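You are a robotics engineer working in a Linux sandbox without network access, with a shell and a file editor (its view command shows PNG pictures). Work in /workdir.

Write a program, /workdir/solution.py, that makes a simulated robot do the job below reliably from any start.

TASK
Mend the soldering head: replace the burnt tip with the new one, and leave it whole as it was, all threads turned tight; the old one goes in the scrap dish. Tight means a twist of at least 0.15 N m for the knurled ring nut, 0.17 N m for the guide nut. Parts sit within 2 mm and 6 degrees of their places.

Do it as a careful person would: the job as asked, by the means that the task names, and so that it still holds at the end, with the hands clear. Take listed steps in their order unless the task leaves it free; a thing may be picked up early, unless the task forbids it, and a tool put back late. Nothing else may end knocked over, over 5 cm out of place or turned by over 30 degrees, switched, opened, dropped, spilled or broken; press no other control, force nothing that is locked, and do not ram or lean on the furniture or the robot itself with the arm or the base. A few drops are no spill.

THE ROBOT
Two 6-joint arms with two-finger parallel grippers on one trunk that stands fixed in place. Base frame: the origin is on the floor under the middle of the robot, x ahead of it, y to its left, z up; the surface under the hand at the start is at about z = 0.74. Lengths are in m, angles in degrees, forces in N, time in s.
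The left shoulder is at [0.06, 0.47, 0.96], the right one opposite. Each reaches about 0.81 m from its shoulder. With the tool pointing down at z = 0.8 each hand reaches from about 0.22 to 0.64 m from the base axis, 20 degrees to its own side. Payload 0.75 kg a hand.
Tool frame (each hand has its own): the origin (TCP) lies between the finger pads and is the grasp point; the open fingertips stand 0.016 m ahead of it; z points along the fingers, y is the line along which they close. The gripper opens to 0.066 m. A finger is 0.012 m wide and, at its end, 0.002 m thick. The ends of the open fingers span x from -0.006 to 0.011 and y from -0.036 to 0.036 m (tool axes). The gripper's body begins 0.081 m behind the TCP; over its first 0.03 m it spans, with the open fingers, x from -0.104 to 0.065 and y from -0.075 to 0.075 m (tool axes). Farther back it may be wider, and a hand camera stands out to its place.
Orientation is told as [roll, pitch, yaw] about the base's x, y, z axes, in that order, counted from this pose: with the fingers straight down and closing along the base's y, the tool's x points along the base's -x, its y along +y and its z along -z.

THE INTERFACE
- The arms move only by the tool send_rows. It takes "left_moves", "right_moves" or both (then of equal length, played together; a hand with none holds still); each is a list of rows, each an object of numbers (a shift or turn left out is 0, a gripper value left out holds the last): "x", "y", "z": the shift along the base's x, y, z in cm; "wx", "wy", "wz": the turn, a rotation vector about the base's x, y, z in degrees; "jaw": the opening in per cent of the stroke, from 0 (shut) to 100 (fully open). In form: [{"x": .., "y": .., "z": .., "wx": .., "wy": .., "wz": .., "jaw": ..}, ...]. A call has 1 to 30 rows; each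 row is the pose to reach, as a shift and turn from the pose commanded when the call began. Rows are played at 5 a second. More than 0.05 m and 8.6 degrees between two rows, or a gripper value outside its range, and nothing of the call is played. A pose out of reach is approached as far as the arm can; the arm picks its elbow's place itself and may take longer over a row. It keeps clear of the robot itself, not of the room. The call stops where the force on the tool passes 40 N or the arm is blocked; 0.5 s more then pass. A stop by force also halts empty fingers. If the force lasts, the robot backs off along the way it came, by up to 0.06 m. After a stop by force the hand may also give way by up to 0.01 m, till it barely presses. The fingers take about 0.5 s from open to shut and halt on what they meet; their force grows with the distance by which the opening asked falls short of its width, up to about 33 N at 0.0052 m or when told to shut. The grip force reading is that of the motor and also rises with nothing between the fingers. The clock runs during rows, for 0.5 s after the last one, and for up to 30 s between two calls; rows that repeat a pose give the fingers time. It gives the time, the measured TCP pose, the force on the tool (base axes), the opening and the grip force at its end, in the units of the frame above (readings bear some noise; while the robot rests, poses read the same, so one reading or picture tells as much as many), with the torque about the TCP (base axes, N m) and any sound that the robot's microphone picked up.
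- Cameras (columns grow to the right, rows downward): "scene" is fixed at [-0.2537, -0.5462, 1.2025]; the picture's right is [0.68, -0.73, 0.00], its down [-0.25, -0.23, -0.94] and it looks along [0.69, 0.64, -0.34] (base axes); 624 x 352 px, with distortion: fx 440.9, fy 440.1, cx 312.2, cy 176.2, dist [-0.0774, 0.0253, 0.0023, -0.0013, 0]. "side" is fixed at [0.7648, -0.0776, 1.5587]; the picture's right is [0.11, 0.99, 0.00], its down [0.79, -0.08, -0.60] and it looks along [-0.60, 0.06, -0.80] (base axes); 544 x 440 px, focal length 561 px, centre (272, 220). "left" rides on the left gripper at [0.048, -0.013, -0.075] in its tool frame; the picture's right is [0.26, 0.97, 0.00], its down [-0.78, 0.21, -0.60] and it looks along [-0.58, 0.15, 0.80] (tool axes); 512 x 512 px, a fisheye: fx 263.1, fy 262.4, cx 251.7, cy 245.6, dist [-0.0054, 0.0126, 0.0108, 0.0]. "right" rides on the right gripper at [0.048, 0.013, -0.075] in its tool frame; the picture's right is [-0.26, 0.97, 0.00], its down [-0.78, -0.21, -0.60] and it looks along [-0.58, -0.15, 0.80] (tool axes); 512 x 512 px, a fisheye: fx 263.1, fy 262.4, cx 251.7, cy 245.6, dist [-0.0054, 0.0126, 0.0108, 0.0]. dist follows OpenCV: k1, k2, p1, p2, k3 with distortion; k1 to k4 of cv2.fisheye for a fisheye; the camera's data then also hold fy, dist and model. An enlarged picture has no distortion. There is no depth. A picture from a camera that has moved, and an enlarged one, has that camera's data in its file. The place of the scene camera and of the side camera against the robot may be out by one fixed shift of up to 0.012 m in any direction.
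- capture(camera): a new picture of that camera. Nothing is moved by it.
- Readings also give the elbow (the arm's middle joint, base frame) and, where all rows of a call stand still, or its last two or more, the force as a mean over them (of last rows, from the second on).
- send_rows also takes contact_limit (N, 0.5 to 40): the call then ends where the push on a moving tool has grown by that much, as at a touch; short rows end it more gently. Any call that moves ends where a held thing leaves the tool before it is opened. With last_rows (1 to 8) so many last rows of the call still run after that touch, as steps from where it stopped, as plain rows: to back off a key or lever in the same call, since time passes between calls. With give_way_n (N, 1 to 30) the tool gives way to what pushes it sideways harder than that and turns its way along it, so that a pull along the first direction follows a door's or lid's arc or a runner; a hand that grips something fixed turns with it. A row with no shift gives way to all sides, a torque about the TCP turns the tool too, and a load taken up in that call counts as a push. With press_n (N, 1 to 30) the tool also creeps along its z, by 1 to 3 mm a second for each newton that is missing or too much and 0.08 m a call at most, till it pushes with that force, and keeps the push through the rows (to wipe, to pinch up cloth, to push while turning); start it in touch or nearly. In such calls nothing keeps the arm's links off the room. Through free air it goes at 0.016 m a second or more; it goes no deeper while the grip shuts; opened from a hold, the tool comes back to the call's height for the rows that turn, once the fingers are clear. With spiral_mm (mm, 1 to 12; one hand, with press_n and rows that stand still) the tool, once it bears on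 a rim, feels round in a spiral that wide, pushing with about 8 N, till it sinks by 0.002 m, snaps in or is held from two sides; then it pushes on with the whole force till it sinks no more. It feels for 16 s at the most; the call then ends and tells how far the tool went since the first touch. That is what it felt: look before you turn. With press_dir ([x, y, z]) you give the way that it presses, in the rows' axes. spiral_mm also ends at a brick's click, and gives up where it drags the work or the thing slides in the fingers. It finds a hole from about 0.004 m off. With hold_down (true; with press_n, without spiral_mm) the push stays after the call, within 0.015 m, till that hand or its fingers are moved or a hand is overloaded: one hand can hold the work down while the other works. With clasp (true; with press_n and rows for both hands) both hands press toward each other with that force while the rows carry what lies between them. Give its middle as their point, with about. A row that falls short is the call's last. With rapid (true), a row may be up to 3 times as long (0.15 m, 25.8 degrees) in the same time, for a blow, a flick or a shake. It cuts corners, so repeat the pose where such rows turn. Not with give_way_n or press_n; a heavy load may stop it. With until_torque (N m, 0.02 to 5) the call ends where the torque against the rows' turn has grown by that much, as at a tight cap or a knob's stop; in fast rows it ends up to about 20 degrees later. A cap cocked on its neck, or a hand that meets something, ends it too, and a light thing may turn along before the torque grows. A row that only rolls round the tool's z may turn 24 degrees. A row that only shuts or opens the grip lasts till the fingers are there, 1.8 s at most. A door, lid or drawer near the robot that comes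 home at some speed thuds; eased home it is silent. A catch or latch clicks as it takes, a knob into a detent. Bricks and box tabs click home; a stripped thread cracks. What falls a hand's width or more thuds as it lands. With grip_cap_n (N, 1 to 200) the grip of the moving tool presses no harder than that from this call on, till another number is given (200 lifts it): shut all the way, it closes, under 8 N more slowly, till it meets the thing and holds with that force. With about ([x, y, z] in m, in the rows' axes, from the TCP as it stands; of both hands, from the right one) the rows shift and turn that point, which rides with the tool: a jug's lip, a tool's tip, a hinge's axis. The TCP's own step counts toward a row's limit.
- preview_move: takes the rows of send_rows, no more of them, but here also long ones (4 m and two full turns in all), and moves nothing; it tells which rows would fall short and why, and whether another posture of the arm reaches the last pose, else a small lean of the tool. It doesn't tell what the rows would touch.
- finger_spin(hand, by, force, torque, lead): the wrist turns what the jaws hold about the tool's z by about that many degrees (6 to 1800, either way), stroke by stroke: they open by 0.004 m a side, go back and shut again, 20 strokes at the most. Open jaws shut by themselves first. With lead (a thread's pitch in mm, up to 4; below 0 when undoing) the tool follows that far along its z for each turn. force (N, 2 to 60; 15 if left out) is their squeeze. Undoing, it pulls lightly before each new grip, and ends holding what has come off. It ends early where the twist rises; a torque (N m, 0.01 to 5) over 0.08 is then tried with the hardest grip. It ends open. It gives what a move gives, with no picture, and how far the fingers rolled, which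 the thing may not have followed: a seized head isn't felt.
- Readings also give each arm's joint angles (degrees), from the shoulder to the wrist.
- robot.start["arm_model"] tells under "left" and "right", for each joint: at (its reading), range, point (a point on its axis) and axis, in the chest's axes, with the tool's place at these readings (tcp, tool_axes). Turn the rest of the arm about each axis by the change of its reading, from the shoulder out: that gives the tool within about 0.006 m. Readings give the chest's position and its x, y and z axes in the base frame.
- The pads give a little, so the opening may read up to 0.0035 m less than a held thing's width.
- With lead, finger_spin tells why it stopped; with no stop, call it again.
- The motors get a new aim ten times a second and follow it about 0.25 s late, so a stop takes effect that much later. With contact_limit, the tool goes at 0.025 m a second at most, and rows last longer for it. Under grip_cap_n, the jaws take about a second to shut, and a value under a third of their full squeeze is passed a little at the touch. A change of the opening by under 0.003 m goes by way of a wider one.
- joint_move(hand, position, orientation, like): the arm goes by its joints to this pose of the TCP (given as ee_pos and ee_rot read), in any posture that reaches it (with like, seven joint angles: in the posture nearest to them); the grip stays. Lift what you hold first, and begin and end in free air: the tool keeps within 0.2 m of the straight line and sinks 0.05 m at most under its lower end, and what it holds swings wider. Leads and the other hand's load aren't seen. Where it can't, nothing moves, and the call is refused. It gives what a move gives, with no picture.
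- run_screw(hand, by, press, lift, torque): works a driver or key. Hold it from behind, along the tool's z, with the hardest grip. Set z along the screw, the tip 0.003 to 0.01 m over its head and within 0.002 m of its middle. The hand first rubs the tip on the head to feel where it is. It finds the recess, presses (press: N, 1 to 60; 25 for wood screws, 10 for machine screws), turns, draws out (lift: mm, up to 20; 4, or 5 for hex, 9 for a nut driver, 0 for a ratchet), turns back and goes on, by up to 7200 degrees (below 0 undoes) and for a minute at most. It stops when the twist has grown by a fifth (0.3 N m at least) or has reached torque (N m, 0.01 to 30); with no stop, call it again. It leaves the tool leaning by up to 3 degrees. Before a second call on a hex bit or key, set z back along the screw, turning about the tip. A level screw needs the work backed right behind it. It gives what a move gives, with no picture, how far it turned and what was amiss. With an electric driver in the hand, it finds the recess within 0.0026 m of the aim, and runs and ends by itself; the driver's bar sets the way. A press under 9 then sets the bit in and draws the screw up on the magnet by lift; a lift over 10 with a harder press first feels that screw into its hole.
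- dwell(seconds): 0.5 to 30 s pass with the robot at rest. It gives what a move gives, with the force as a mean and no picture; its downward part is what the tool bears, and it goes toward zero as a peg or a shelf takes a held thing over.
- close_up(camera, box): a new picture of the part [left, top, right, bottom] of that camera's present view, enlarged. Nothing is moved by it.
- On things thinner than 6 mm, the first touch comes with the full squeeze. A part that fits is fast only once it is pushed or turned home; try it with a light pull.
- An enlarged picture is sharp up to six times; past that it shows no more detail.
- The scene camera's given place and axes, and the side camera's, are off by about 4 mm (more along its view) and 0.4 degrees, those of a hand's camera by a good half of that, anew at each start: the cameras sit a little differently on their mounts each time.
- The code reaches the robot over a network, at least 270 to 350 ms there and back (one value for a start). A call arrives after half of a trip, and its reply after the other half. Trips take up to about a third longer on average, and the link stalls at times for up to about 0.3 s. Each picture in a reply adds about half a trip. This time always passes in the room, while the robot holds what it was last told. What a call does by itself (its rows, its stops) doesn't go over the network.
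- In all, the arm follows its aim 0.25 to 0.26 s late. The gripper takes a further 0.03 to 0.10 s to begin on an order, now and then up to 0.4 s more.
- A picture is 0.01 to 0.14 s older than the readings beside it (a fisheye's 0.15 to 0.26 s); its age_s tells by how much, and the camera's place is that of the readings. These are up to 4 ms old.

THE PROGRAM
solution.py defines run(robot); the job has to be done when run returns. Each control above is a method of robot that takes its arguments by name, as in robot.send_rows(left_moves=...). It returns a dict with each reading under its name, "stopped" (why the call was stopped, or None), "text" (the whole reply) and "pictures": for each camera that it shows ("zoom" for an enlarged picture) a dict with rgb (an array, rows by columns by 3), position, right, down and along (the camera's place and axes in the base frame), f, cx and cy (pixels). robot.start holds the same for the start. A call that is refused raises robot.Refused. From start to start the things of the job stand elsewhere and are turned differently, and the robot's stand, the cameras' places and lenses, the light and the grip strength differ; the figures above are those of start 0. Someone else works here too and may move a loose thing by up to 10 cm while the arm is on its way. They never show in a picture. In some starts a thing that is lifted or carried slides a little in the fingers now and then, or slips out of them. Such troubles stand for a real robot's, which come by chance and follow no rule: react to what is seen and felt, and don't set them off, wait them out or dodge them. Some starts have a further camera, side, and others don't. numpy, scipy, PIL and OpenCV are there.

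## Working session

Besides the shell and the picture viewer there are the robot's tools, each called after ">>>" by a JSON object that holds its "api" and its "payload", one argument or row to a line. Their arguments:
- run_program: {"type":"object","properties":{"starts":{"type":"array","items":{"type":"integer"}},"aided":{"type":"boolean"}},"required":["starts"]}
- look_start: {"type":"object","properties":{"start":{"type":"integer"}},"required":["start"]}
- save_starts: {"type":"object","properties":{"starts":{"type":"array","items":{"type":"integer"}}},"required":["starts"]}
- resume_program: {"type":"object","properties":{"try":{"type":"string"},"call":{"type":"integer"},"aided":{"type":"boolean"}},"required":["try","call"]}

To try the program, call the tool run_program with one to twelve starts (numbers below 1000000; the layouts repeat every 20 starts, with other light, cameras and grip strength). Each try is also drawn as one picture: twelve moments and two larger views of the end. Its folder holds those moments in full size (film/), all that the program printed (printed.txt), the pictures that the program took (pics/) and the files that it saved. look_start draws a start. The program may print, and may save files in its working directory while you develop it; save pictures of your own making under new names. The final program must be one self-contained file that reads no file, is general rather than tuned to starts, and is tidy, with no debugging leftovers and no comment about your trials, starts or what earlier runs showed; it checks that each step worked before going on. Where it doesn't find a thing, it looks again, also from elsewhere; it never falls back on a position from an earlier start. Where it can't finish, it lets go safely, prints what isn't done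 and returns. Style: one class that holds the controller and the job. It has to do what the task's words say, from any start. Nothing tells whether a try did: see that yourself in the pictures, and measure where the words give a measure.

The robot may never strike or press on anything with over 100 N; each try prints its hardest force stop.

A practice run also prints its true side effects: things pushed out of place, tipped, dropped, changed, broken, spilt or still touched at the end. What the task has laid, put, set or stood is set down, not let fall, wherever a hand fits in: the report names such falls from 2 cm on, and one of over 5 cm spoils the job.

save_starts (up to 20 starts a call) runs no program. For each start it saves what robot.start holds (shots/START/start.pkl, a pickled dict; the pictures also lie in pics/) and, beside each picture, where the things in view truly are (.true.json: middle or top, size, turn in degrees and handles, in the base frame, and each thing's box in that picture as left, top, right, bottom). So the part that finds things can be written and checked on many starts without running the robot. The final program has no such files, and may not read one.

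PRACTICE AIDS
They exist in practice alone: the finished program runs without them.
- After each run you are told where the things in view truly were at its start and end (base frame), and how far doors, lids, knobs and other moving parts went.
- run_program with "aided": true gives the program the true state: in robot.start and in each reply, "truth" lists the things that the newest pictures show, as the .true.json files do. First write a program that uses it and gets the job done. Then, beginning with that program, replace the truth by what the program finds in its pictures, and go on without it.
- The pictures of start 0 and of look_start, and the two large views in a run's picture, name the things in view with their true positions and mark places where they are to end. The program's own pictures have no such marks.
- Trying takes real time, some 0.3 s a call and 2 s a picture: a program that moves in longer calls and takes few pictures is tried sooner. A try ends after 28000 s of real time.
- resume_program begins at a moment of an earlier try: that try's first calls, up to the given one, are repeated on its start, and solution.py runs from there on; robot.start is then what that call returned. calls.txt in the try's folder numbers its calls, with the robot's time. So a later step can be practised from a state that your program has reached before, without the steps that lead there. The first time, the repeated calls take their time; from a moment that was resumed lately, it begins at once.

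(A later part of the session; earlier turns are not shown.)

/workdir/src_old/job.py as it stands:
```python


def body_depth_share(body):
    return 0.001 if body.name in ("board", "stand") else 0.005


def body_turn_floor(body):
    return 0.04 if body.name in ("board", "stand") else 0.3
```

```bash
cd /workdir; ls; wc -l src/*.py; ls runs | tail -30
```

```text
__pycache__
build.py
bundle.py
bundle2.pkl
bundle2.py
core.py
dev.py
dev_old.py
devlib.py
exp1.py
exp10.py
exp11.py
exp12.py
exp2.py
exp3.py
exp4.py
exp5.py
exp6.py
exp7.py
exp8.py
exp9.py
fingG.pkl
full.py
kitmodel.py
lg.sh
mock.py
mont.py
par004.pkl
pics
poses004.pkl
runs
shots
solution.py
src
src_old
start0
t1.py
t10.py
t11.py
t12.py
t13.py
t14.py
t2.py
t3.py
t4.py
t5.py
t6.py
t7.py
t8.py
t9.py
tri.py
true006.pkl
v
   20 src/consts.py
  350 src/ctrl.py
  233 src/geom.py
  432 src/job.py
   41 src/kin.py
   82 src/kit.py
    4 src/main.py
  206 src/vision.py
 1368 total
020_start2
021_start2
022_start2
023_start2
024_start2
025_start2
026_start2
027_start2
028_start2
029_start2
030_start0
030_start1
030_start11
030_start2
030_start3
030_start4
030_start6
030_start8
031_start0
031_start21
031_start22
031_start23
031_start25
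031_start27
031_start28
031_start30
031_start31
031_start35
031_start38
031_start6
```

```bash
cd /workdir; cat src/job.py
```

```text
    # ------------------------------------------------------------ finding things

    def find_kit(self, view, first):
        """Searches the table in front of the robot for the board with the stand on it."""
        back = inverse(self.where(view.arm.camera))
        kit = Record(solids=BOARD + STAND, middle=self.board.middle)
        places = [pose(at, heading * EZ) for at in lattice((300, 400, 500), range(-100, 301, 100))
                  for heading in range(-8, 9, 4)]
        fit = search(view, back, places, 100, 6, np.diag(np.square([6.0, 6, 6, 3, 3, 2])), kit,
                     [(back @ self.where(view.arm), fingers(view.arm.gap, -70))])
        if fit is None or fit.agreement < 0.48 or fit.points < 300:
            return False
        if first:
            found = inverse(back) @ fit.place
            level = pose(apply(found, kit.middle) * [1, 1, 0], heading_of(found) * EZ)
            self.assume(self.board, None, level, (30, 30, 2, 0, 0, 6))
        return self.observe(view, self.stand, fit.place) and self.observe(view, self.board)

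    def find_dish(self, view):
        """Finds the dish by its colour, then by its outline."""
        board = self.where(self.board)
        patch = red_patch(view, inverse(self.where(view.arm.camera)) @ board, np.array([0, -150, BOARD_TOP + 14]))
        if patch is None or not (88 < patch.sides[0] < 125 and 62 < patch.sides[1] < 95):
            return False
        level = raised(patch.place, ground(patch.place[:3, 3], 15) - patch.place[2, 3])
        self.assume(self.dish, self.board, level, (5, 5, 0.3, 0.3, 0.3, 4))
        self.observe(view, self.dish)
        return True

    def look_around(self, arms, found):
        """Shows `found` the views from several places over the table till it is content."""
        for x, y in ((380, -60), (330, -220), (380, 160), (300, 20), (430, -200)):
            for arm in arms:
                goal = self.leant(arm, pose((x, y, 1010), pointing(0)))
                if lean_of(goal) < 30:
                    self.travel(arm, goal)
                    if found(self.picture(arm)):
                        return True
                    break
        return False

    def survey(self):
        """Calibrates the hand cameras by the fingers, and finds the kit and the dish."""
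        views, kit_known = [], False
        for arm in self.arms:
            view = self.noted(arm, self.robot.start["pictures"][arm.name])
            self.observe(self.enlarged(view, apply(self.where(arm), (5, 0, 5)), 98), arm)
            if self.find_kit(view, not kit_known):
                views, kit_known = [view] + views, True
        if not kit_known and not self.look_around(self.arms, lambda view: self.find_kit(view, True)):
            raise Trouble("the soldering head was not found")
        if not any(self.find_dish(view) for view in views) and not self.look_around(self.arms[::-1], self.find_dish):
            raise Trouble("the scrap dish was not found")

    # ------------------------------------------------------------ choosing arms and grips

    def strain(self, arm, goal, lift=0.0):
        """How awkward a tool pose is for an arm; infinite if it, or a lift from it, is out of reach."""
        reach = self.wrist_from_shoulder(arm, goal)
        stretch = max(np.linalg.norm(reach), np.linalg.norm(reach + lift * EZ))
        roll = wrap(heading_of(goal) + 180 - math.degrees(math.atan2(reach[1], reach[0])))
        if stretch > LONGEST_REACH:
            return math.inf
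        return (roll / 120) ** 2 + lean_of(goal) / 6 + max(stretch - 540, 0) / 100

    def workable(self, arm, goal, part):
        """Whether the arm has a posture, and the open hand room, for handling a part at this tool pose."""
        slack = 3 if arm.load else 0
        things = [(self.where(thing), thing.solids) for thing in (self.board, self.stand, self.dish, *self.parts)
                  if part not in (thing, thing.parent)] + [(self.where(self.board), SURROUNDINGS)]
        for points, margin in ((finger_points(part.opening), 3), (GRIPPER_BODY, 12)):
            for place, solids in things:
                if clearance(apply(inverse(place) @ goal, points), solids).min() < margin - slack:
                    return False
        return self.joints_for(arm, goal) is not None

    def easiest(self, arm, part, grip, places, lift):
        """The place of a part, among several, at which an arm with this grip is least strained."""
        for strain, index in sorted((self.strain(arm, place @ grip, lift), k) for k, place in enumerate(places)):
            if strain < math.inf and self.workable(arm, places[index] @ grip, part):
                return places[index]
        return None

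    def grip_on(self, part, heading, lean=0.0):
        """Tool pose in a part's frame; a nut is held on the axis of the wrist's roll."""
        return pose(part.hold, pointing(heading, lean)) @ pose((0 if part.thread else -3, 0, -8))

    def plan_carry(self, part, site):
        """Arm and grip with which a part can be both taken and put at a site."""
        starts = [self.where(part)] if part.headings else spun(self.where(part))
        spots = [self.where(site.frame) @ place for place in site.places]
        lifts = self.lift_to_free(part), site.entry + 8
        choices = []
        for arm in self.arms:
            for heading in part.headings or (0,):
                for lean in (0, 3, 6, 10, 15, 20, 25, 30, 35, -3, -6, -15, -25, -35):
                    grip = self.grip_on(part, heading, lean)
                    strain = sum(min(self.strain(arm, place @ grip, lift) for place in places)
                                 for places, lift in zip((starts, spots), lifts))
                    choices.append((strain, arm, grip))
        for strain, arm, grip in sorted(choices, key=lambda choice: choice[0]):
            start = self.easiest(arm, part, grip, starts, lifts[0]) if strain < math.inf else None
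            if start is not None and self.easiest(arm, part, grip, spots, lifts[1]) is not None:
                self.spin(part, start)
                return arm, grip
        return None

    def plan_turning(self, nut, way):
        """Arm, and its tool pose in the stand's frame, from which a nut's strokes begin (way 1 undoes)."""
        stand, choices = self.where(self.stand), []
        for arm in self.arms:
            for stance in nut.stances:
                goal = self.leant(arm, stand @ nut.home @ self.grip_on(nut, stance))
                choices.append((self.strain(arm, goal), arm, goal))
        for _, arm, goal in sorted(choices, key=lambda choice: choice[0]):
            joints = self.joints_for(arm, goal)
            if joints is not None and abs(joints[5]) + nut.stroke / 2 < 168 and lean_of(goal) < 10:
                return arm, inverse(stand) @ goal @ pose(turn=way * nut.stroke / 2 * EZ)
        raise Trouble(f"no arm can turn the {nut.name}")

    def lift_to_free(self, part):
        return 8 + (part.ledges[0] if part.parent is self.stand else 14)

    # ------------------------------------------------------------ getting there

    def overhead(self, arm, goal):
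        """Tool pose over `goal` at which the hand and its load pass over the kit."""
        points = np.r_[finger_points(arm.gap), GRIPPER_BODY]
        if arm.load:
            points = np.r_[points, apply(arm.load.place, lattice((-12, 12), (-12, 12), (-9, arm.load.height)))]
        return raised(goal, max(OVERHEAD - apply(goal, points)[:, 2].min(), 0))

    def rise(self, arm):
        self.regain_aim(arm)
        above = self.overhead(arm, self.where(arm))
        if above[2, 3] > self.where(arm)[2, 3] + 6:
            self.glide(arm, above, 130)

    def park(self, arm):
        if not arm.parked:
            self.rise(arm)
            self.swing_to(arm, PARKED)
            arm.parked = True

    def travel(self, arm, goal):
        """Takes the hand, above everything, to the place over `goal`; the other arm makes way."""
        for other in self.arms:
            if other is not arm:
                self.park(other)
        arm.parked = False
        self.rise(arm)
        self.sweep(arm, self.overhead(arm, goal))

    def reach_round(self, arm, part, goal):
        """Brings the open fingers round a part; `goal()` tells the tool pose as it is known by now."""
        hover = part.height - part.hold[2] + 17
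        self.travel(arm, goal())
        self.look(arm)
        self.glide(arm, raised(goal(), hover), 130, part.opening)
        if not self.inspect(self.look(arm), part):
            raise Trouble(f"the {part.name} is not where it was")
        self.settle(arm, self.leant(arm, raised(goal(), hover - 3)), 1.5, height=5)
        self.glide(arm, goal(), 40)
        self.settle(arm, goal(), 0.6)

    # ------------------------------------------------------------ carrying

    def lose(self, arm):
        part, arm.load = arm.load, None
        self.attach(part, self.board)
        raise Trouble(f"the {part.name} left the fingers")

    def take(self, part, arm, grip):
        """Grips a part and draws it off its seat."""
        self.reach_round(arm, part, lambda: self.where(part) @ grip)
        self.set_gap(arm, 0, part.squeeze)
        if abs(arm.gap - part.width) > 2:
            self.set_gap(arm, part.opening)
            raise Trouble(f"the fingers did not close on the {part.name}")
        lift, seat = self.lift_to_free(part), part.parent
        self.attach(part, arm)
        self.loosen(part, (0.4, 0.4, 0.4, 1, 1.5, 1), self.where(arm) @ pose(8 * EZ))
        arm.load, start = part, self.where(arm)
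        if part is self.sleeve:
            self.assume(self.ring_nut, part, pose(-9 * EZ), (0.2, 0.2, 0.2, 1.5, 1.5, 0))
        self.glide(arm, raised(start, 12), 30)
        if arm.force[2] < -7:
            self.glide(arm, start, 30, free=False)
            self.let_go(arm, seat)
            raise Trouble(f"the {part.name} is stuck")
        self.glide(arm, raised(start, lift), 60)

    def let_go(self, arm, support):
        part, arm.load = arm.load, None
        self.attach(part, support)
        self.set_gap(arm, part.opening)

    def line_up(self, arm, goal, across):
        """Holds the load at `goal()`, by pictures of both the load and the kit."""
        part = arm.load
        for _ in range(3):
            self.loosen(part, (0.3, 0.05, 1.0, 0.2, 1.5, 0.2), self.where(arm) @ pose(8 * EZ))
            whole = self.look(arm)
            if not self.inspect(whole, part):
                self.loosen(part, (3, 0.3, 5, 1, 8, 1), self.where(arm) @ pose(8 * EZ))
                self.inspect(whole, part)
            far = self.miss(arm, goal(), part.place[:3, 3])
            self.settle(arm, goal(), across, part.place[:3, 3])
            if np.linalg.norm(far[:2]) < 5 and np.linalg.norm(far[3:]) < 3:
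                return

    def slide_on(self, arm, goal, site):
        """Lowers the load past its ledges, feeling round where it catches; tells whether it got down."""
        foot = arm.load.place[:3, 3]
        height = lambda: -self.miss(arm, goal(0), foot)[2]
        for ledge in site.ledges:
            if height() > ledge - 2.5:
                self.glide(arm, goal(max(ledge - 7, -1.5)), 25, free=False)
            if height() > ledge - 2.5:
                self.send(arm, [arm.aim] * 3, press_n=4, spiral_mm=3, press_dir=[0, 0, -1])
                self.loosen(self.stand, (0.5, 0.5, 0, 0, 0, 0.3))
            if height() > ledge - 2.5:
                return False
        for depth in (1.5, 2.5):
            if height() > 0.8:
                self.glide(arm, goal(-depth), 35, free=False)
        return height() < site.play

    def put(self, arm, site, spot):
        """Sets the load down at a spot of a site."""
        part = arm.load
        goal = lambda lift: raised(self.where(site.frame) @ spot, lift) @ inverse(part.place)
        self.travel(arm, goal(site.entry + 10))
        view = self.look(arm)
        if site.frame is self.dish and not self.observe(view, self.dish) and view.fit.points > 30:
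            raise Trouble("the dish is not where it was")
        self.glide(arm, goal(site.entry + 10), 130)
        self.line_up(arm, lambda: goal(site.entry + 4), site.across)
        if not self.slide_on(arm, goal, site):
            self.glide(arm, goal(site.entry + 8), 40)
            raise Trouble(f"the {part.name} does not go on")
        self.let_go(arm, site.frame)
        self.glide(arm, raised(self.where(arm), 35), 60)

    def carry(self, part, sites):
        """Brings a part to the first of the sites that can be reached; tells the arm and the spot."""
        if part.parent not in self.arms:
            plan = next(filter(None, (self.plan_carry(part, site) for site in sites)), None)
            if plan is None:
                raise Trouble(f"no arm can carry the {part.name}")
            self.take(part, *plan)
        arm = part.parent
        for site in sites:
            spots = [self.where(site.frame) @ place for place in site.places]
            spot = self.easiest(arm, part, inverse(part.place), spots, site.entry + 4)
            if spot is not None:
                spot = inverse(self.where(site.frame)) @ spot
                self.put(arm, site, spot)
                return arm, spot
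        raise Trouble(f"the {part.name} cannot be put down as it is held")

    def shelve(self, part):
        """Stands a part on the pad; the ring nut comes along on the sleeve's collar."""
        place = pose((*part.shelf, PAD_TOP))
        site = Record(frame=self.board, places=[place] if part.headings else spun(place), ledges=(), across=2.0,
                      entry=9 if part is self.sleeve else 0, play=5)
        arm, spot = self.carry(part, [site])
        self.assume(part, self.board, pose(part.place[:3, 3] * [1, 1, 0] + PAD_TOP * EZ, heading_of(part.place) * EZ),
                    (1.5, 1.5, 0.3, 0.5, 0.5, 1.5 if part.headings else 0))
        if part is self.sleeve:
            self.assume(self.ring_nut, part, np.eye(4), (0.3, 0.3, 0.2, 0.5, 0.5, 0))
        whole = self.look(arm)
        if not all(self.inspect(whole, each) for each in self.parts if part in (each, each.parent)):
            raise Trouble(f"the {part.name} does not stand on the pad")

    def fit(self, part):
        """Puts a part on the head; a nut is left at the start of its thread."""
        place = raised(part.home, part.thread)
        site = Record(frame=self.stand, places=[place] if part.headings else spun(place), ledges=part.ledges,
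                      across=1.0 if part is self.sleeve else 0.45, entry=part.ledges[0], play=2.5)
        arm, spot = self.carry(part, [site])
        self.assume(part, self.stand, spot, (0.3, 0.3, 2.0, 0.7, 0.7, 0.5 if part.headings else 0))
        if part is self.sleeve:
            self.assume(self.ring_nut, self.stand, raised(self.ring_nut.home, self.ring_nut.thread), (0.2, 0.2, 1, 0, 0, 0))
        self.loosen(self.stand, (0.5, 0.5, 0, 0, 0, 0.3))
        if not self.inspect(self.look(arm), part) or abs(part.place[2, 3] - spot[2, 3]) > 2.5:
            raise Trouble(f"the {part.name} does not sit on the head")
        self.assume(part, self.stand, spot, (0.2, 0.2, 0.3, 0.3, 0.3, 0))

    def scrap(self, part):
        """Lays a tip in the dish, leaning far over with its foot on the floor."""
        sites = []
        for tilt, askew in ((60, 45), (45, 60), (45, 90), (30, 90)):
            lying = pose((-22, 0, 2 + 6.1 * math.sin(math.radians(tilt))), tilt * EY)
            places = [pose(turn=turn * EZ) @ lying @ pose(turn=side * EZ) for side in (0, 180) for end in (0, 180)
                      for turn in range(end - askew, end + askew + 1, 15)]
            sites.append(Record(frame=self.dish, places=places, ledges=(), across=3.0, entry=16, play=9))
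        arm, spot = self.carry(part, sites)
        self.look(arm)

    # ------------------------------------------------------------ threads

    def risen(self, nut):
        """Height of a nut over its seat."""
        return nut.place[2, 3] - nut.home[2, 3]

    def spin_nut(self, arm, nut, way, strokes):
        """Strokes that each grip, roll, let go and roll back; the nut is expected to follow its thread."""
        start, end = arm.aim, arm.aim + way * nut.stroke * arm.undoing
        together = 30 // (4 + 2 * math.ceil(nut.stroke / 23.5))
        for done in range(0, strokes, together):
            count = min(together, strokes - done)
            stop = self.send(arm, [start, end, end, end, start, start] * count, ([0] * 3 + [nut.opening] * 3) * count)
            if stop:
                raise Trouble(f"turning the {nut.name} was {stop}")

    def follow_nut(self, arm, nut, stance, turn):
        """After a turn (degrees, undoing): sees how high the nut is, and centres the hand on it again."""
        height = np.clip(self.risen(nut) + turn / 360 * nut.pitch, 0, nut.thread)
        nut.place = raised(nut.place, height - self.risen(nut))
        self.loosen(nut, (0.05, 0.05, 0.1 + abs(turn) / 720, 0, 0, 0))
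        self.loosen(self.stand, (1, 1, 0, 0, 0, 0.7))
        self.inspect(self.look(arm), nut)
        self.settle(arm, self.where(self.stand) @ stance, 0.7, height=1.8)

    def unscrew(self, nut):
        """Turns a nut till it rests loose on the start of its thread."""
        arm, stance = self.plan_turning(nut, 1)
        self.reach_round(arm, nut, lambda: self.where(self.stand) @ stance)
        start = arm.aim
        self.send(arm, [start + angle * arm.undoing for angle in (0, 2, 6, 12, 20, 30, 40, 40, 40, 0, 0)],
                  [0] * 8 + [nut.opening] * 3)
        turned, strokes = 40, math.ceil(400 / nut.stroke)
        needed = 360 * (nut.thread - self.risen(nut)) / nut.pitch + 150
        while turned < needed or self.risen(nut) < nut.thread - 1:
            if turned > needed + 1800:
                raise Trouble(f"the {nut.name} does not come off")
            count = min(strokes, math.ceil((needed - turned) / nut.stroke)) if turned < needed else strokes
            self.spin_nut(arm, nut, 1, count)
            self.follow_nut(arm, nut, stance, count * nut.stroke)
            turned += count * nut.stroke
        self.assume(nut, self.stand, raised(nut.home, nut.thread), (0.2, 0.2, 0.3, 0, 0, 0))

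    def twist(self, arm):
        """Torque that resists tightening."""
        return -arm.torque @ self.where(arm)[:3, 2]

    def feel_stroke(self, arm, nut):
        """One tightening stroke that stops at a rise of the twist; tells whether there was one."""
        start = arm.aim
        self.set_gap(arm, 0)
        angles = np.linspace(0, nut.stroke, nut.stroke // 12 + 1)[1:]
        stop = self.send(arm, [start - angle * arm.undoing for angle in angles], until_torque=SNUG)
        felt, back = stop is not None or self.twist(arm) > SNUG + 0.04, arm.aim + (start - arm.aim) * ROLL
        self.send(arm, [arm.aim, back, back], [nut.opening] * 3)
        self.regain_aim(arm)
        return felt

    def draw_tight(self, arm, nut):
        """Small steps till the twist stays at TIGHT; tells whether it got there."""
        start, twists = arm.aim, [0.0]
        self.set_gap(arm, 0)
        tight = False
        while not tight and len(twists) < 16:
            self.send(arm, [arm.aim - 4 * arm.undoing] * 2)
            twists.append(self.twist(arm))
            tight = np.mean(sorted(twists)[-2:]) > TIGHT
        self.send(arm, [arm.aim, start, start], [nut.opening] * 3)
        return tight

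    def screw_tight(self, nut):
        """Runs a nut down its thread and draws it tight."""
        arm, stance = self.plan_turning(nut, -1)
        self.reach_round(arm, nut, lambda: self.where(self.stand) @ stance)
        free_run = 360 * (min(self.risen(nut), nut.thread) / nut.pitch - 0.8)
        turned, strokes = 0, math.ceil(400 / nut.stroke)
        while turned < 4300:
            count = min(strokes, int((free_run - turned) / nut.stroke))
            felt = False
            if turned and count > 0:
                self.spin_nut(arm, nut, -1, count)
            else:
                count = 0
                while not felt and count < (strokes if turned else 1):
                    felt, count = self.feel_stroke(arm, nut), count + 1
            turned += count * nut.stroke
            if turned > nut.stroke or felt:
                self.follow_nut(arm, nut, stance, -count * nut.stroke)
            if felt and self.risen(nut) < 1.5 and self.draw_tight(arm, nut):
                self.assume(nut, self.stand, nut.home, (0.2, 0.2, 0.1, 0, 0, 0))
                self.loosen(self.stand, (1, 1, 0, 0, 0, 1))
                return
        raise Trouble(f"the {nut.name} does not get tight")

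    # ------------------------------------------------------------ the job

    def steps(self):
        return [
            ("find the kit", self.survey),
            ("unscrew the guide nut", lambda: self.unscrew(self.guide_nut)),
            ("take off the guide nut", lambda: self.shelve(self.guide_nut)),
            ("take off the wire guide", lambda: self.shelve(self.guide)),
            ("unscrew the ring nut", lambda: self.unscrew(self.ring_nut)),
            ("take off the sleeve and the ring nut", lambda: self.shelve(self.sleeve)),
            ("scrap the burnt tip", lambda: self.scrap(self.old_tip)),
            ("fit the new tip", lambda: self.fit(self.new_tip)),
            ("fit the sleeve and the ring nut", lambda: self.fit(self.sleeve)),
            ("tighten the ring nut", lambda: self.screw_tight(self.ring_nut)),
            ("fit the wire guide", lambda: self.fit(self.guide)),
            ("fit the guide nut", lambda: self.fit(self.guide_nut)),
            ("tighten the guide nut", lambda: self.screw_tight(self.guide_nut)),
        ]

    def attempt(self, name, step):
        for _ in range(3):
            try:
                step()
                return True
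            except (Trouble, self.robot.Refused) as trouble:
                print(f"{name}: {trouble}")
        return False

    def run(self, first=0):
        steps = self.steps()
        for index, (name, step) in list(enumerate(steps))[first:]:
            if not self.attempt(name, step):
                print("Not done: " + "; ".join(name for name, _ in steps[index:]))
                return
        for arm in self.arms:
            self.park(arm)
        print("The head is whole again with its new tip.")
```

```bash
cd /workdir; cat src/ctrl.py
```

```text
# ---------------------------------------------------------------- the controller and the job

class Trouble(Exception):
    """A step that could not be done."""


class SolderingHeadRepair:
    """Keeps a tree of frames (arms, cameras, things) whose places a Kalman filter takes from pictures."""

    def __init__(self, robot):
        self.robot = robot
        self.frames, self.doubt = [], np.zeros((0, 0))
        self.arms = [self.new_arm(name) for name in ("left", "right")]
        self.board = self.new_frame("board", None, np.eye(4), np.zeros(6), BOARD, (0, 0, 750), large=True)
        self.stand = self.new_frame("stand", self.board, np.eye(4), (1, 1, 0, 0, 0, 1), STAND, (0, -10, 790), True)
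        self.dish = self.new_frame("scrap dish", self.board, np.eye(4), np.zeros(6), DISH, 10 * EZ)

        self.guide_nut = self.new_part("guide nut", GUIDE_NUT, STUD + 858 * EZ, height=14, width=23.2, opening=32,
                                       hold=(0, 0, 13), ledges=(6,), thread=6.0, pitch=1.0, stroke=70,
                                       stances=(-90, 90), shelf=(-60, 145))
        self.guide = self.new_part("wire guide", GUIDE, STUD + 848 * EZ, height=34, width=17.3, opening=32,
                                   hold=(0, 19, 12), ledges=(22, 8), headings=(-90, 90), shelf=(0, 150))
        self.ring_nut = self.new_part("ring nut", RING_NUT, 825 * EZ, height=16, width=23.8, opening=34,
                                      hold=(0, 0, 10.5), ledges=(62.5, 29.5), thread=4.5, pitch=0.75, stroke=180,
                                      stances=range(-180, 180, 30), shelf=(-58, 194))
        self.sleeve = self.new_part("sleeve", SLEEVE, 834 * EZ, height=36, width=11.2, opening=26,
                                    hold=(0, 0, 31), ledges=(67, 52), shelf=(-58, 194), squeeze=11)
        self.old_tip, self.new_tip = (
            self.new_part(name, TIP, 832 * EZ, height=60, width=7.5, opening=24, hold=(0, 0, 36), ledges=(25.4,))
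            for name in ("burnt tip", "new tip"))
        self.assume(self.new_tip, self.board, pose(NEW_TIP_BLOCK + BOARD_TOP * EZ), (0.6, 0.6, 0.1, 0.5, 0.5, 0))
        self.parts = [self.guide_nut, self.guide, self.ring_nut, self.sleeve, self.old_tip, self.new_tip]
        self.sense(robot.start)

    # ------------------------------------------------------------ frames and their doubt

    def new_frame(self, name, parent, place, spread, solids=(), middle=(0, 0, 0), large=False):
        frame = Record(name=name, parent=parent, place=place, solids=solids, middle=np.array(middle, float),
                       large=large, chain=None, slot=slice(len(self.doubt), len(self.doubt) + 6))
        self.doubt = block_diag(self.doubt, np.diag(np.square(spread, dtype=float)))
        self.frames.append(frame)
        return frame

    def new_arm(self, name):
        start = self.robot.start
        chain = chain_of(start["arm_model"][name], np.array(start["chest position"]) * 1000)
        root = self.new_frame(f"{name} shoulder", None, np.eye(4), (3, 3, 3, 0, 0, 0))
        arm = self.new_frame(name, root, None, SLIP, middle=(3, 0, 0))
        mount = inverse(chain.tool) @ view_of(start["pictures"][name]).told
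        camera = self.new_frame(f"{name} camera", arm, mount, (2, 2, 2, 0.2, 0.2, 0.2))
        vars(arm).update(chain=chain, camera=camera, told_mount=mount, slip=np.zeros(6), seen_at=chain.at,
                         aim=chain.at, aim_known=False, lags=LAGS.copy(), load=None, parked=False,
                         undoing=-np.sign(chain.axes[5] @ chain.tool[:3, 2]) * ROLL)
        return arm

    def new_part(self, name, solids, home, height, headings=None, thread=0.0, squeeze=HARDEST_GRIP, **traits):
        """A part of the head.

        hold: the point that goes between the pads; width, opening: finger gaps on it and round it;
        ledges: heights over its seat at which it may catch going on; shelf: where it waits on the pad;
        headings: the only ones at which a part that is not round can be held;
        thread, pitch: of a nut; stroke, stances: the free turn of the hand, and headings of its middle.
        """
        part = self.new_frame(name, self.stand, pose(home), (0.2, 0.2, 0.1, 0, 0, 0), solids, height / 2 * EZ)
        vars(part).update(traits, home=pose(home), height=height, headings=headings, thread=thread,
                          squeeze=squeeze)
        return part

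    def where(self, frame):
        """Believed pose of a frame in the base frame; an arm's frame is that of its tool."""
        own = forward(frame.chain, frame.joints + frame.slip) if frame.chain else frame.place
        return own if frame.parent is None else self.where(frame.parent) @ own

    def slopes(self, frame):
        """How a frame shifts and turns (base axes) with each value that the filter estimates."""
        if frame is None:
            return np.zeros((6, len(self.doubt)))
        slopes = self.slopes(frame.parent)
        if frame.chain:
            tool, own = forward(frame.chain, frame.joints + frame.slip, True)
            slopes[:, frame.slot] = adjoint(pose(tool[:3, 3])) @ own
        else:
            slopes[:, frame.slot] = adjoint(self.where(frame) @ pose(frame.middle))
        return slopes

    def slopes_between(self, frame, other):
        """The same against another frame, in the first one's axes and about its middle."""
        return adjoint(inverse(self.where(frame) @ pose(frame.middle))) @ (self.slopes(frame) - self.slopes(other))

    def revise(self, change):
        for frame in self.frames:
            step = change[frame.slot]
            if frame.chain:
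                frame.slip = frame.slip + step
            else:
                frame.place = frame.place @ about(frame.middle, step[3:], step[:3])

    def loosen(self, frame, spread, axes=None):
        """Admits that a frame may have moved by that much, in its own axes or in those of a base pose."""
        into = np.eye(6) if axes is None else adjoint(inverse(self.where(frame) @ pose(frame.middle)) @ axes)
        self.doubt[frame.slot, frame.slot] += into @ np.diag(np.square(spread)) @ into.T

    def assume(self, frame, parent, place, spread):
        """Puts a frame at a known place of another one, forgetting what was believed of it."""
        frame.parent, frame.place = parent, place
        self.doubt[frame.slot], self.doubt[:, frame.slot] = 0, 0
        self.loosen(frame, spread)

    def attach(self, frame, parent):
        """Lets a frame, where it is, ride on another one."""
        change = np.eye(len(self.doubt))
        change[frame.slot] = self.slopes_between(frame, parent)
        self.doubt = change @ self.doubt @ change.T
        frame.parent, frame.place = parent, inverse(self.where(parent)) @ self.where(frame)

    def spin(self, part, place):
        """Redraws the frame of a round part, turned about its axis so that it has this base pose."""
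        turn = inverse(self.where(part)) @ place
        change = np.eye(len(self.doubt))
        change[part.slot, part.slot] = adjoint(inverse(turn))
        self.doubt = change @ self.doubt @ change.T
        part.place = part.place @ turn

    # ------------------------------------------------------------ readings and moves

    def sense(self, reply):
        for arm in self.arms:
            read = lambda key: np.array(reply[f"{arm.name}_{key}"], float)
            axes = Rotation.from_euler("xyz", read("ee_rot"), degrees=True).as_matrix() @ pointing(0)
            arm.joints = solve(arm.chain, pose(read("ee_pos") * 1000, axes), read("joint angles")[arm.chain.moving])[0]
            arm.gap, arm.force, arm.torque = read("finger_gap") * 1000, read("contact_force"), read("wrist_torque")
            arm.solids = fingers(arm.gap)
        return reply

    def hand(self, arm, joints):
        """True pose of the tool at these joint readings."""
        return arm.parent.place @ forward(arm.chain, joints + arm.slip)

    def joints_for(self, arm, goal, near=None):
        """Joint readings at which the tool truly is at `goal`, else None; without `near`, wrist unflipped."""
        start = PARKED if near is None else near + arm.slip
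        joints, miss = solve(arm.chain, inverse(arm.parent.place) @ goal, start)
        joints = joints - arm.slip
        low, high = arm.chain.range.T + [[2], [-2]]
        if near is None:
            joints[5], low[3:], high[3:] = wrap(joints[5]), (-80, 12, -165), (80, 120, 165)
        return joints if miss < 0.05 and ((low < joints) & (joints < high)).all() else None

    def wrist_from_shoulder(self, arm, goal):
        return apply(goal, WRIST) - apply(arm.parent.place, arm.chain.points[1])

    def leant(self, arm, goal):
        """The tool pose, leaning outward as far as the arm needs to reach it."""
        for _ in range(60):
            reach = self.wrist_from_shoulder(arm, goal)
            if np.linalg.norm(reach) < LONGEST_REACH:
                break
            goal = about(apply(goal, 8 * EZ), unit(np.cross(goal[:3, 2], reach))) @ goal
        return goal

    def swing_to(self, arm, joints):
        """Free-air move by the joints; it also makes the commanded pose known."""
        goal = forward(arm.chain, joints)
        angles = Rotation.from_matrix(goal[:3, :3] @ pointing(0)).as_euler("xyz", degrees=True)
        like = np.zeros(7)
        like[arm.chain.moving] = joints
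        self.sense(self.robot.joint_move(hand=arm.name, position=(goal[:3, 3] / 1000).tolist(),
                                         orientation=angles.tolist(), like=like.tolist()))
        arm.aim, arm.aim_known = joints.copy(), True

    def regain_aim(self, arm):
        if not arm.aim_known:
            self.swing_to(arm, arm.joints + arm.lags.mean(0))

    def send(self, arm, aims, gaps=None, **options):
        """Plays commanded joint angles, and finger gaps, as rows; returns why they stopped early."""
        steps, last = [], arm.aim
        for aim, gap in zip(aims, gaps or [None] * len(aims)):
            way = difference(forward(arm.chain, last), forward(arm.chain, aim))
            most = 8.3 if np.any(aim[:5] != last[:5]) else 23.5
            count = math.ceil(max(np.linalg.norm(way[:3]) / 45, np.linalg.norm(way[3:]) / most, 1))
            steps += [(part_way, gap) for part_way in np.linspace(last, aim, count + 1)[1:]]
            last = aim
        for first in range(0, len(steps), 30):
            origin, rows = forward(arm.chain, arm.aim), []
            for aim, gap in steps[first:first + 30]:
                way = difference(origin, forward(arm.chain, aim)) * [0.1, 0.1, 0.1, 1, 1, 1]
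                rows.append(dict(zip(("x", "y", "z", "wx", "wy", "wz"), way.tolist())))
                if gap is not None:
                    rows[-1]["jaw"] = 100 * gap / STROKE
            stop = self.sense(self.robot.send_rows(**{f"{arm.name}_moves": rows}, **options))["stopped"]
            arm.aim = aim
            if stop or "press_n" in options:
                arm.aim, arm.aim_known = arm.joints + np.clip(0, *arm.lags), False
            if arm.load and arm.gap < arm.load.width - 4:
                self.lose(arm)
            if stop:
                return stop
        return None

    def follow(self, arm, path, gap=None, free=True):
        """Leads the joints along a path, taking up each one's friction lag where it sets off."""
        at, lag, aims = arm.joints, arm.aim - arm.joints, []
        way = np.zeros(6, int)
        for joints in path:
            way = np.where(np.abs(joints - at) > STILL, np.sign(joints - at), way).astype(int)
            at = np.where(np.abs(joints - at) > STILL, joints, at)
            aims.append((at, way))
        sets_off = np.array([next((way[k] for _, way in aims if way[k]), 0) for k in range(6)])
        lag_for = lambda way: np.where(way == 0, lag, np.where(way > 0, arm.lags[1], arm.lags[0]))
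        aims = [arm.joints + lag_for(sets_off)] + [at + lag_for(np.where(way, way, sets_off)) for at, way in aims]
        before, farthest = arm.joints, aims[-1]
        aims += [farthest, at + arm.lags.mean(0)]
        stop = self.send(arm, aims, [gap] * len(aims))
        if stop:
            raise Trouble(f"the {arm.name} arm was {stop}")
        for k in np.flatnonzero(np.abs(at - before) > 2 * STILL) if free and arm.aim_known else ():
            side = int(way[k] > 0)
            learnt = arm.lags[side, k] + LEARNING[k] * (farthest[k] - arm.joints[k] - arm.lags[side, k])
            arm.lags[side, k] = np.clip(learnt, LAGS[side, k] - LAG_PLAY[k], LAGS[side, k] + LAG_PLAY[k])

    def glide(self, arm, goal, speed=100.0, gap=None, free=True):
        """Moves the tool on a straight line, leaning it where the arm would fall short."""
        start = self.where(arm)
        way = difference(start, goal)
        path = [arm.joints]
        for share in eased(max(7 * np.linalg.norm(way[:3]) / speed, np.linalg.norm(way[3:]) / 5)):
            path.append(self.joints_for(arm, self.leant(arm, between(start, goal, share)), path[-1]))
            if path[-1] is None:
                raise Trouble(f"the {arm.name} hand cannot reach {np.round(goal[:3, 3])}")
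        self.follow(arm, path[1:], gap, free)

    def sweep(self, arm, goal):
        """Moves through free air to a tool pose, with each joint turning evenly."""
        start, joints = arm.joints, self.joints_for(arm, self.leant(arm, goal))
        if joints is None:
            raise Trouble(f"the {arm.name} arm has no posture for {np.round(goal[:3, 3])}")
        way = difference(self.where(arm), self.hand(arm, joints))
        count = max(np.linalg.norm(way[:3]) / 27, np.linalg.norm(way[3:]) / 5, np.abs(joints - start).max() / 7)
        self.follow(arm, [start + share * (joints - start) for share in eased(count)])

    def miss(self, arm, goal, point):
        """Shift that `point` of the tool still has to make, and the turn, to be at `goal`."""
        now = self.where(arm)
        return np.r_[apply(goal, point) - apply(now, point), difference(now, goal)[3:]]

    def nudge(self, arm, goal, point):
        """Brings a point of the tool over its goal with the wrist alone, whose steps are finest."""
        miss = self.miss(arm, goal, point)
        slopes = np.array([self.miss(arm, self.hand(arm, arm.joints + step), point) for step in np.eye(6)[3:]]).T
        weights = np.array([1, 1, 0.05, 0.3, 0.3, 0.3])
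        step = np.linalg.lstsq(slopes * weights[:, None], miss * weights, rcond=None)[0]
        step = np.r_[0, 0, 0, step * (np.abs(step) > STILL[3:] / 2)]
        lag = np.where(step > 0, arm.lags[1], arm.lags[0])
        self.send(arm, [np.where(step != 0, arm.joints + step + lag, arm.aim)])

    def settle(self, arm, goal, across, point=(0, 0, 10), height=1.6):
        """Corrects till a point of the tool is that near its goal, asking less with each try."""
        for patience in np.linspace(1, 1.6, 12):
            miss = self.miss(arm, goal, point) / patience
            if np.linalg.norm(miss[:2]) > max(2.2, across) or abs(miss[2]) > height or np.linalg.norm(miss[3:]) > 1:
                self.glide(arm, goal, 30)
            elif np.linalg.norm(miss[:2]) > across:
                self.nudge(arm, goal, point)
            else:
                return

    def set_gap(self, arm, gap, squeeze=HARDEST_GRIP):
        self.send(arm, [arm.aim] * 2, [gap] * 2, grip_cap_n=squeeze)

    # ------------------------------------------------------------ seeing

    def picture(self, arm):
        return self.noted(arm, self.robot.capture(camera=arm.name)["pictures"][arm.name])

    def enlarged(self, whole, point, size):
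        """Close-up of `size` mm around a point, from the camera that took the whole picture."""
        spot = apply(inverse(self.where(whole.arm.camera)), point)
        half = np.clip(whole.focal[0] * math.atan2(size / 2, np.linalg.norm(spot)), 43, 130)
        u, v = np.clip(project(whole, spot), half, whole.size - half)
        window = [int(u - half), int(v - half), int(u + half), int(v + half)]
        return self.noted(whole.arm, self.robot.close_up(camera=whole.arm.name, box=window)["pictures"]["zoom"])

    def noted(self, arm, picture):
        """View of a hand camera; the farther the arm has moved, the less its calibration is trusted."""
        view = view_of(picture)
        view.arm = arm
        arm.joints = solve(arm.chain, view.told @ inverse(arm.told_mount), arm.joints)[0]
        moved = 0.03 + min(np.linalg.norm((arm.joints - arm.seen_at) * [1, 1, 1, 0.5, 0.5, 0.2]) / 30, 1.0)
        arm.seen_at = arm.joints
        self.loosen(arm, SLIP_DRIFT * math.sqrt(moved))
        self.loosen(arm.parent, ROOT_DRIFT * math.sqrt(moved))
        return view

    def in_the_way(self, view, body):
        """Poses in camera axes and solids of all that may hide a body."""
        back = inverse(self.where(view.arm.camera))
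        things = [(thing, thing.solids) for thing in (self.board, self.stand, self.dish, *self.parts)]
        things += [(arm, fingers(arm.gap, -70)) for arm in self.arms]
        return [(back @ self.where(thing), solids) for thing, solids in things if thing is not body]

    def observe(self, view, body, near=None, least=0.45):
        """Fits a body's outline to a view and, if it agrees, revises all frames by it.

        `near` is its pose in camera axes, where a search has told that already.
        """
        camera = view.arm.camera
        expect = lambda: inverse(self.where(camera)) @ self.where(body)
        slopes = self.slopes_between(body, camera)
        sight = apply(inverse(expect()), np.zeros(3)) - body.middle
        depth, turn = (0.001, 0.04) if body.large else (0.005, 0.3)
        floor = block_diag(0.06 ** 2 * np.eye(3) + np.outer(sight, sight) * depth ** 2, np.eye(3) * turn ** 2)
        doubt = slopes @ self.doubt @ slopes.T + floor
        others = self.in_the_way(view, body)
        if near is None:
            fit = track(view, expect(), doubt, body, others)
        else:
            fit = fit_pose(view, near, expect(), doubt, body, others)
        miss = offset(expect(), fit.place, body.middle)
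        fit.surprise = math.sqrt(miss @ np.linalg.solve(doubt, miss))
        view.fit = fit
        if fit.agreement < least or fit.points < 25 or fit.surprise > 7:
            return False
        gain = self.doubt @ slopes.T @ np.linalg.inv(doubt)
        self.revise(gain @ miss)
        left = offset(expect(), fit.place, body.middle) - (miss - slopes @ gain @ miss)
        self.revise(gain @ left)
        self.doubt = self.doubt - gain @ (doubt - fit.doubt) @ gain.T
        return True

    def look(self, arm):
        """Takes a picture, and from it the hand's place against as much of the kit as is in view."""
        view = self.picture(arm)
        for widening in (1, 3):
            shown = {body.name: (self.observe(view, body), view.fit.points) for body in (self.stand, self.board)}
            if not any(points > 180 and not seen for seen, points in shown.values()):
                return view
            if not shown["board"][0]:
                self.loosen(arm, widening * 5 * SLIP_DRIFT)
            self.loosen(self.stand, widening * np.array([2, 2, 0, 0, 0, 1.5]))
        if not any(seen for seen, _ in shown.values()):
            raise Trouble(f"the {arm.name} camera does not see the kit")
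        return view

    def inspect(self, whole, part):
        """Takes a part's place from a close-up; tells whether it was seen."""
        middle = apply(self.where(part), part.middle)
        return self.observe(self.enlarged(whole, middle, 90 if part.headings else max(50, 1.6 * part.height)), part)
```

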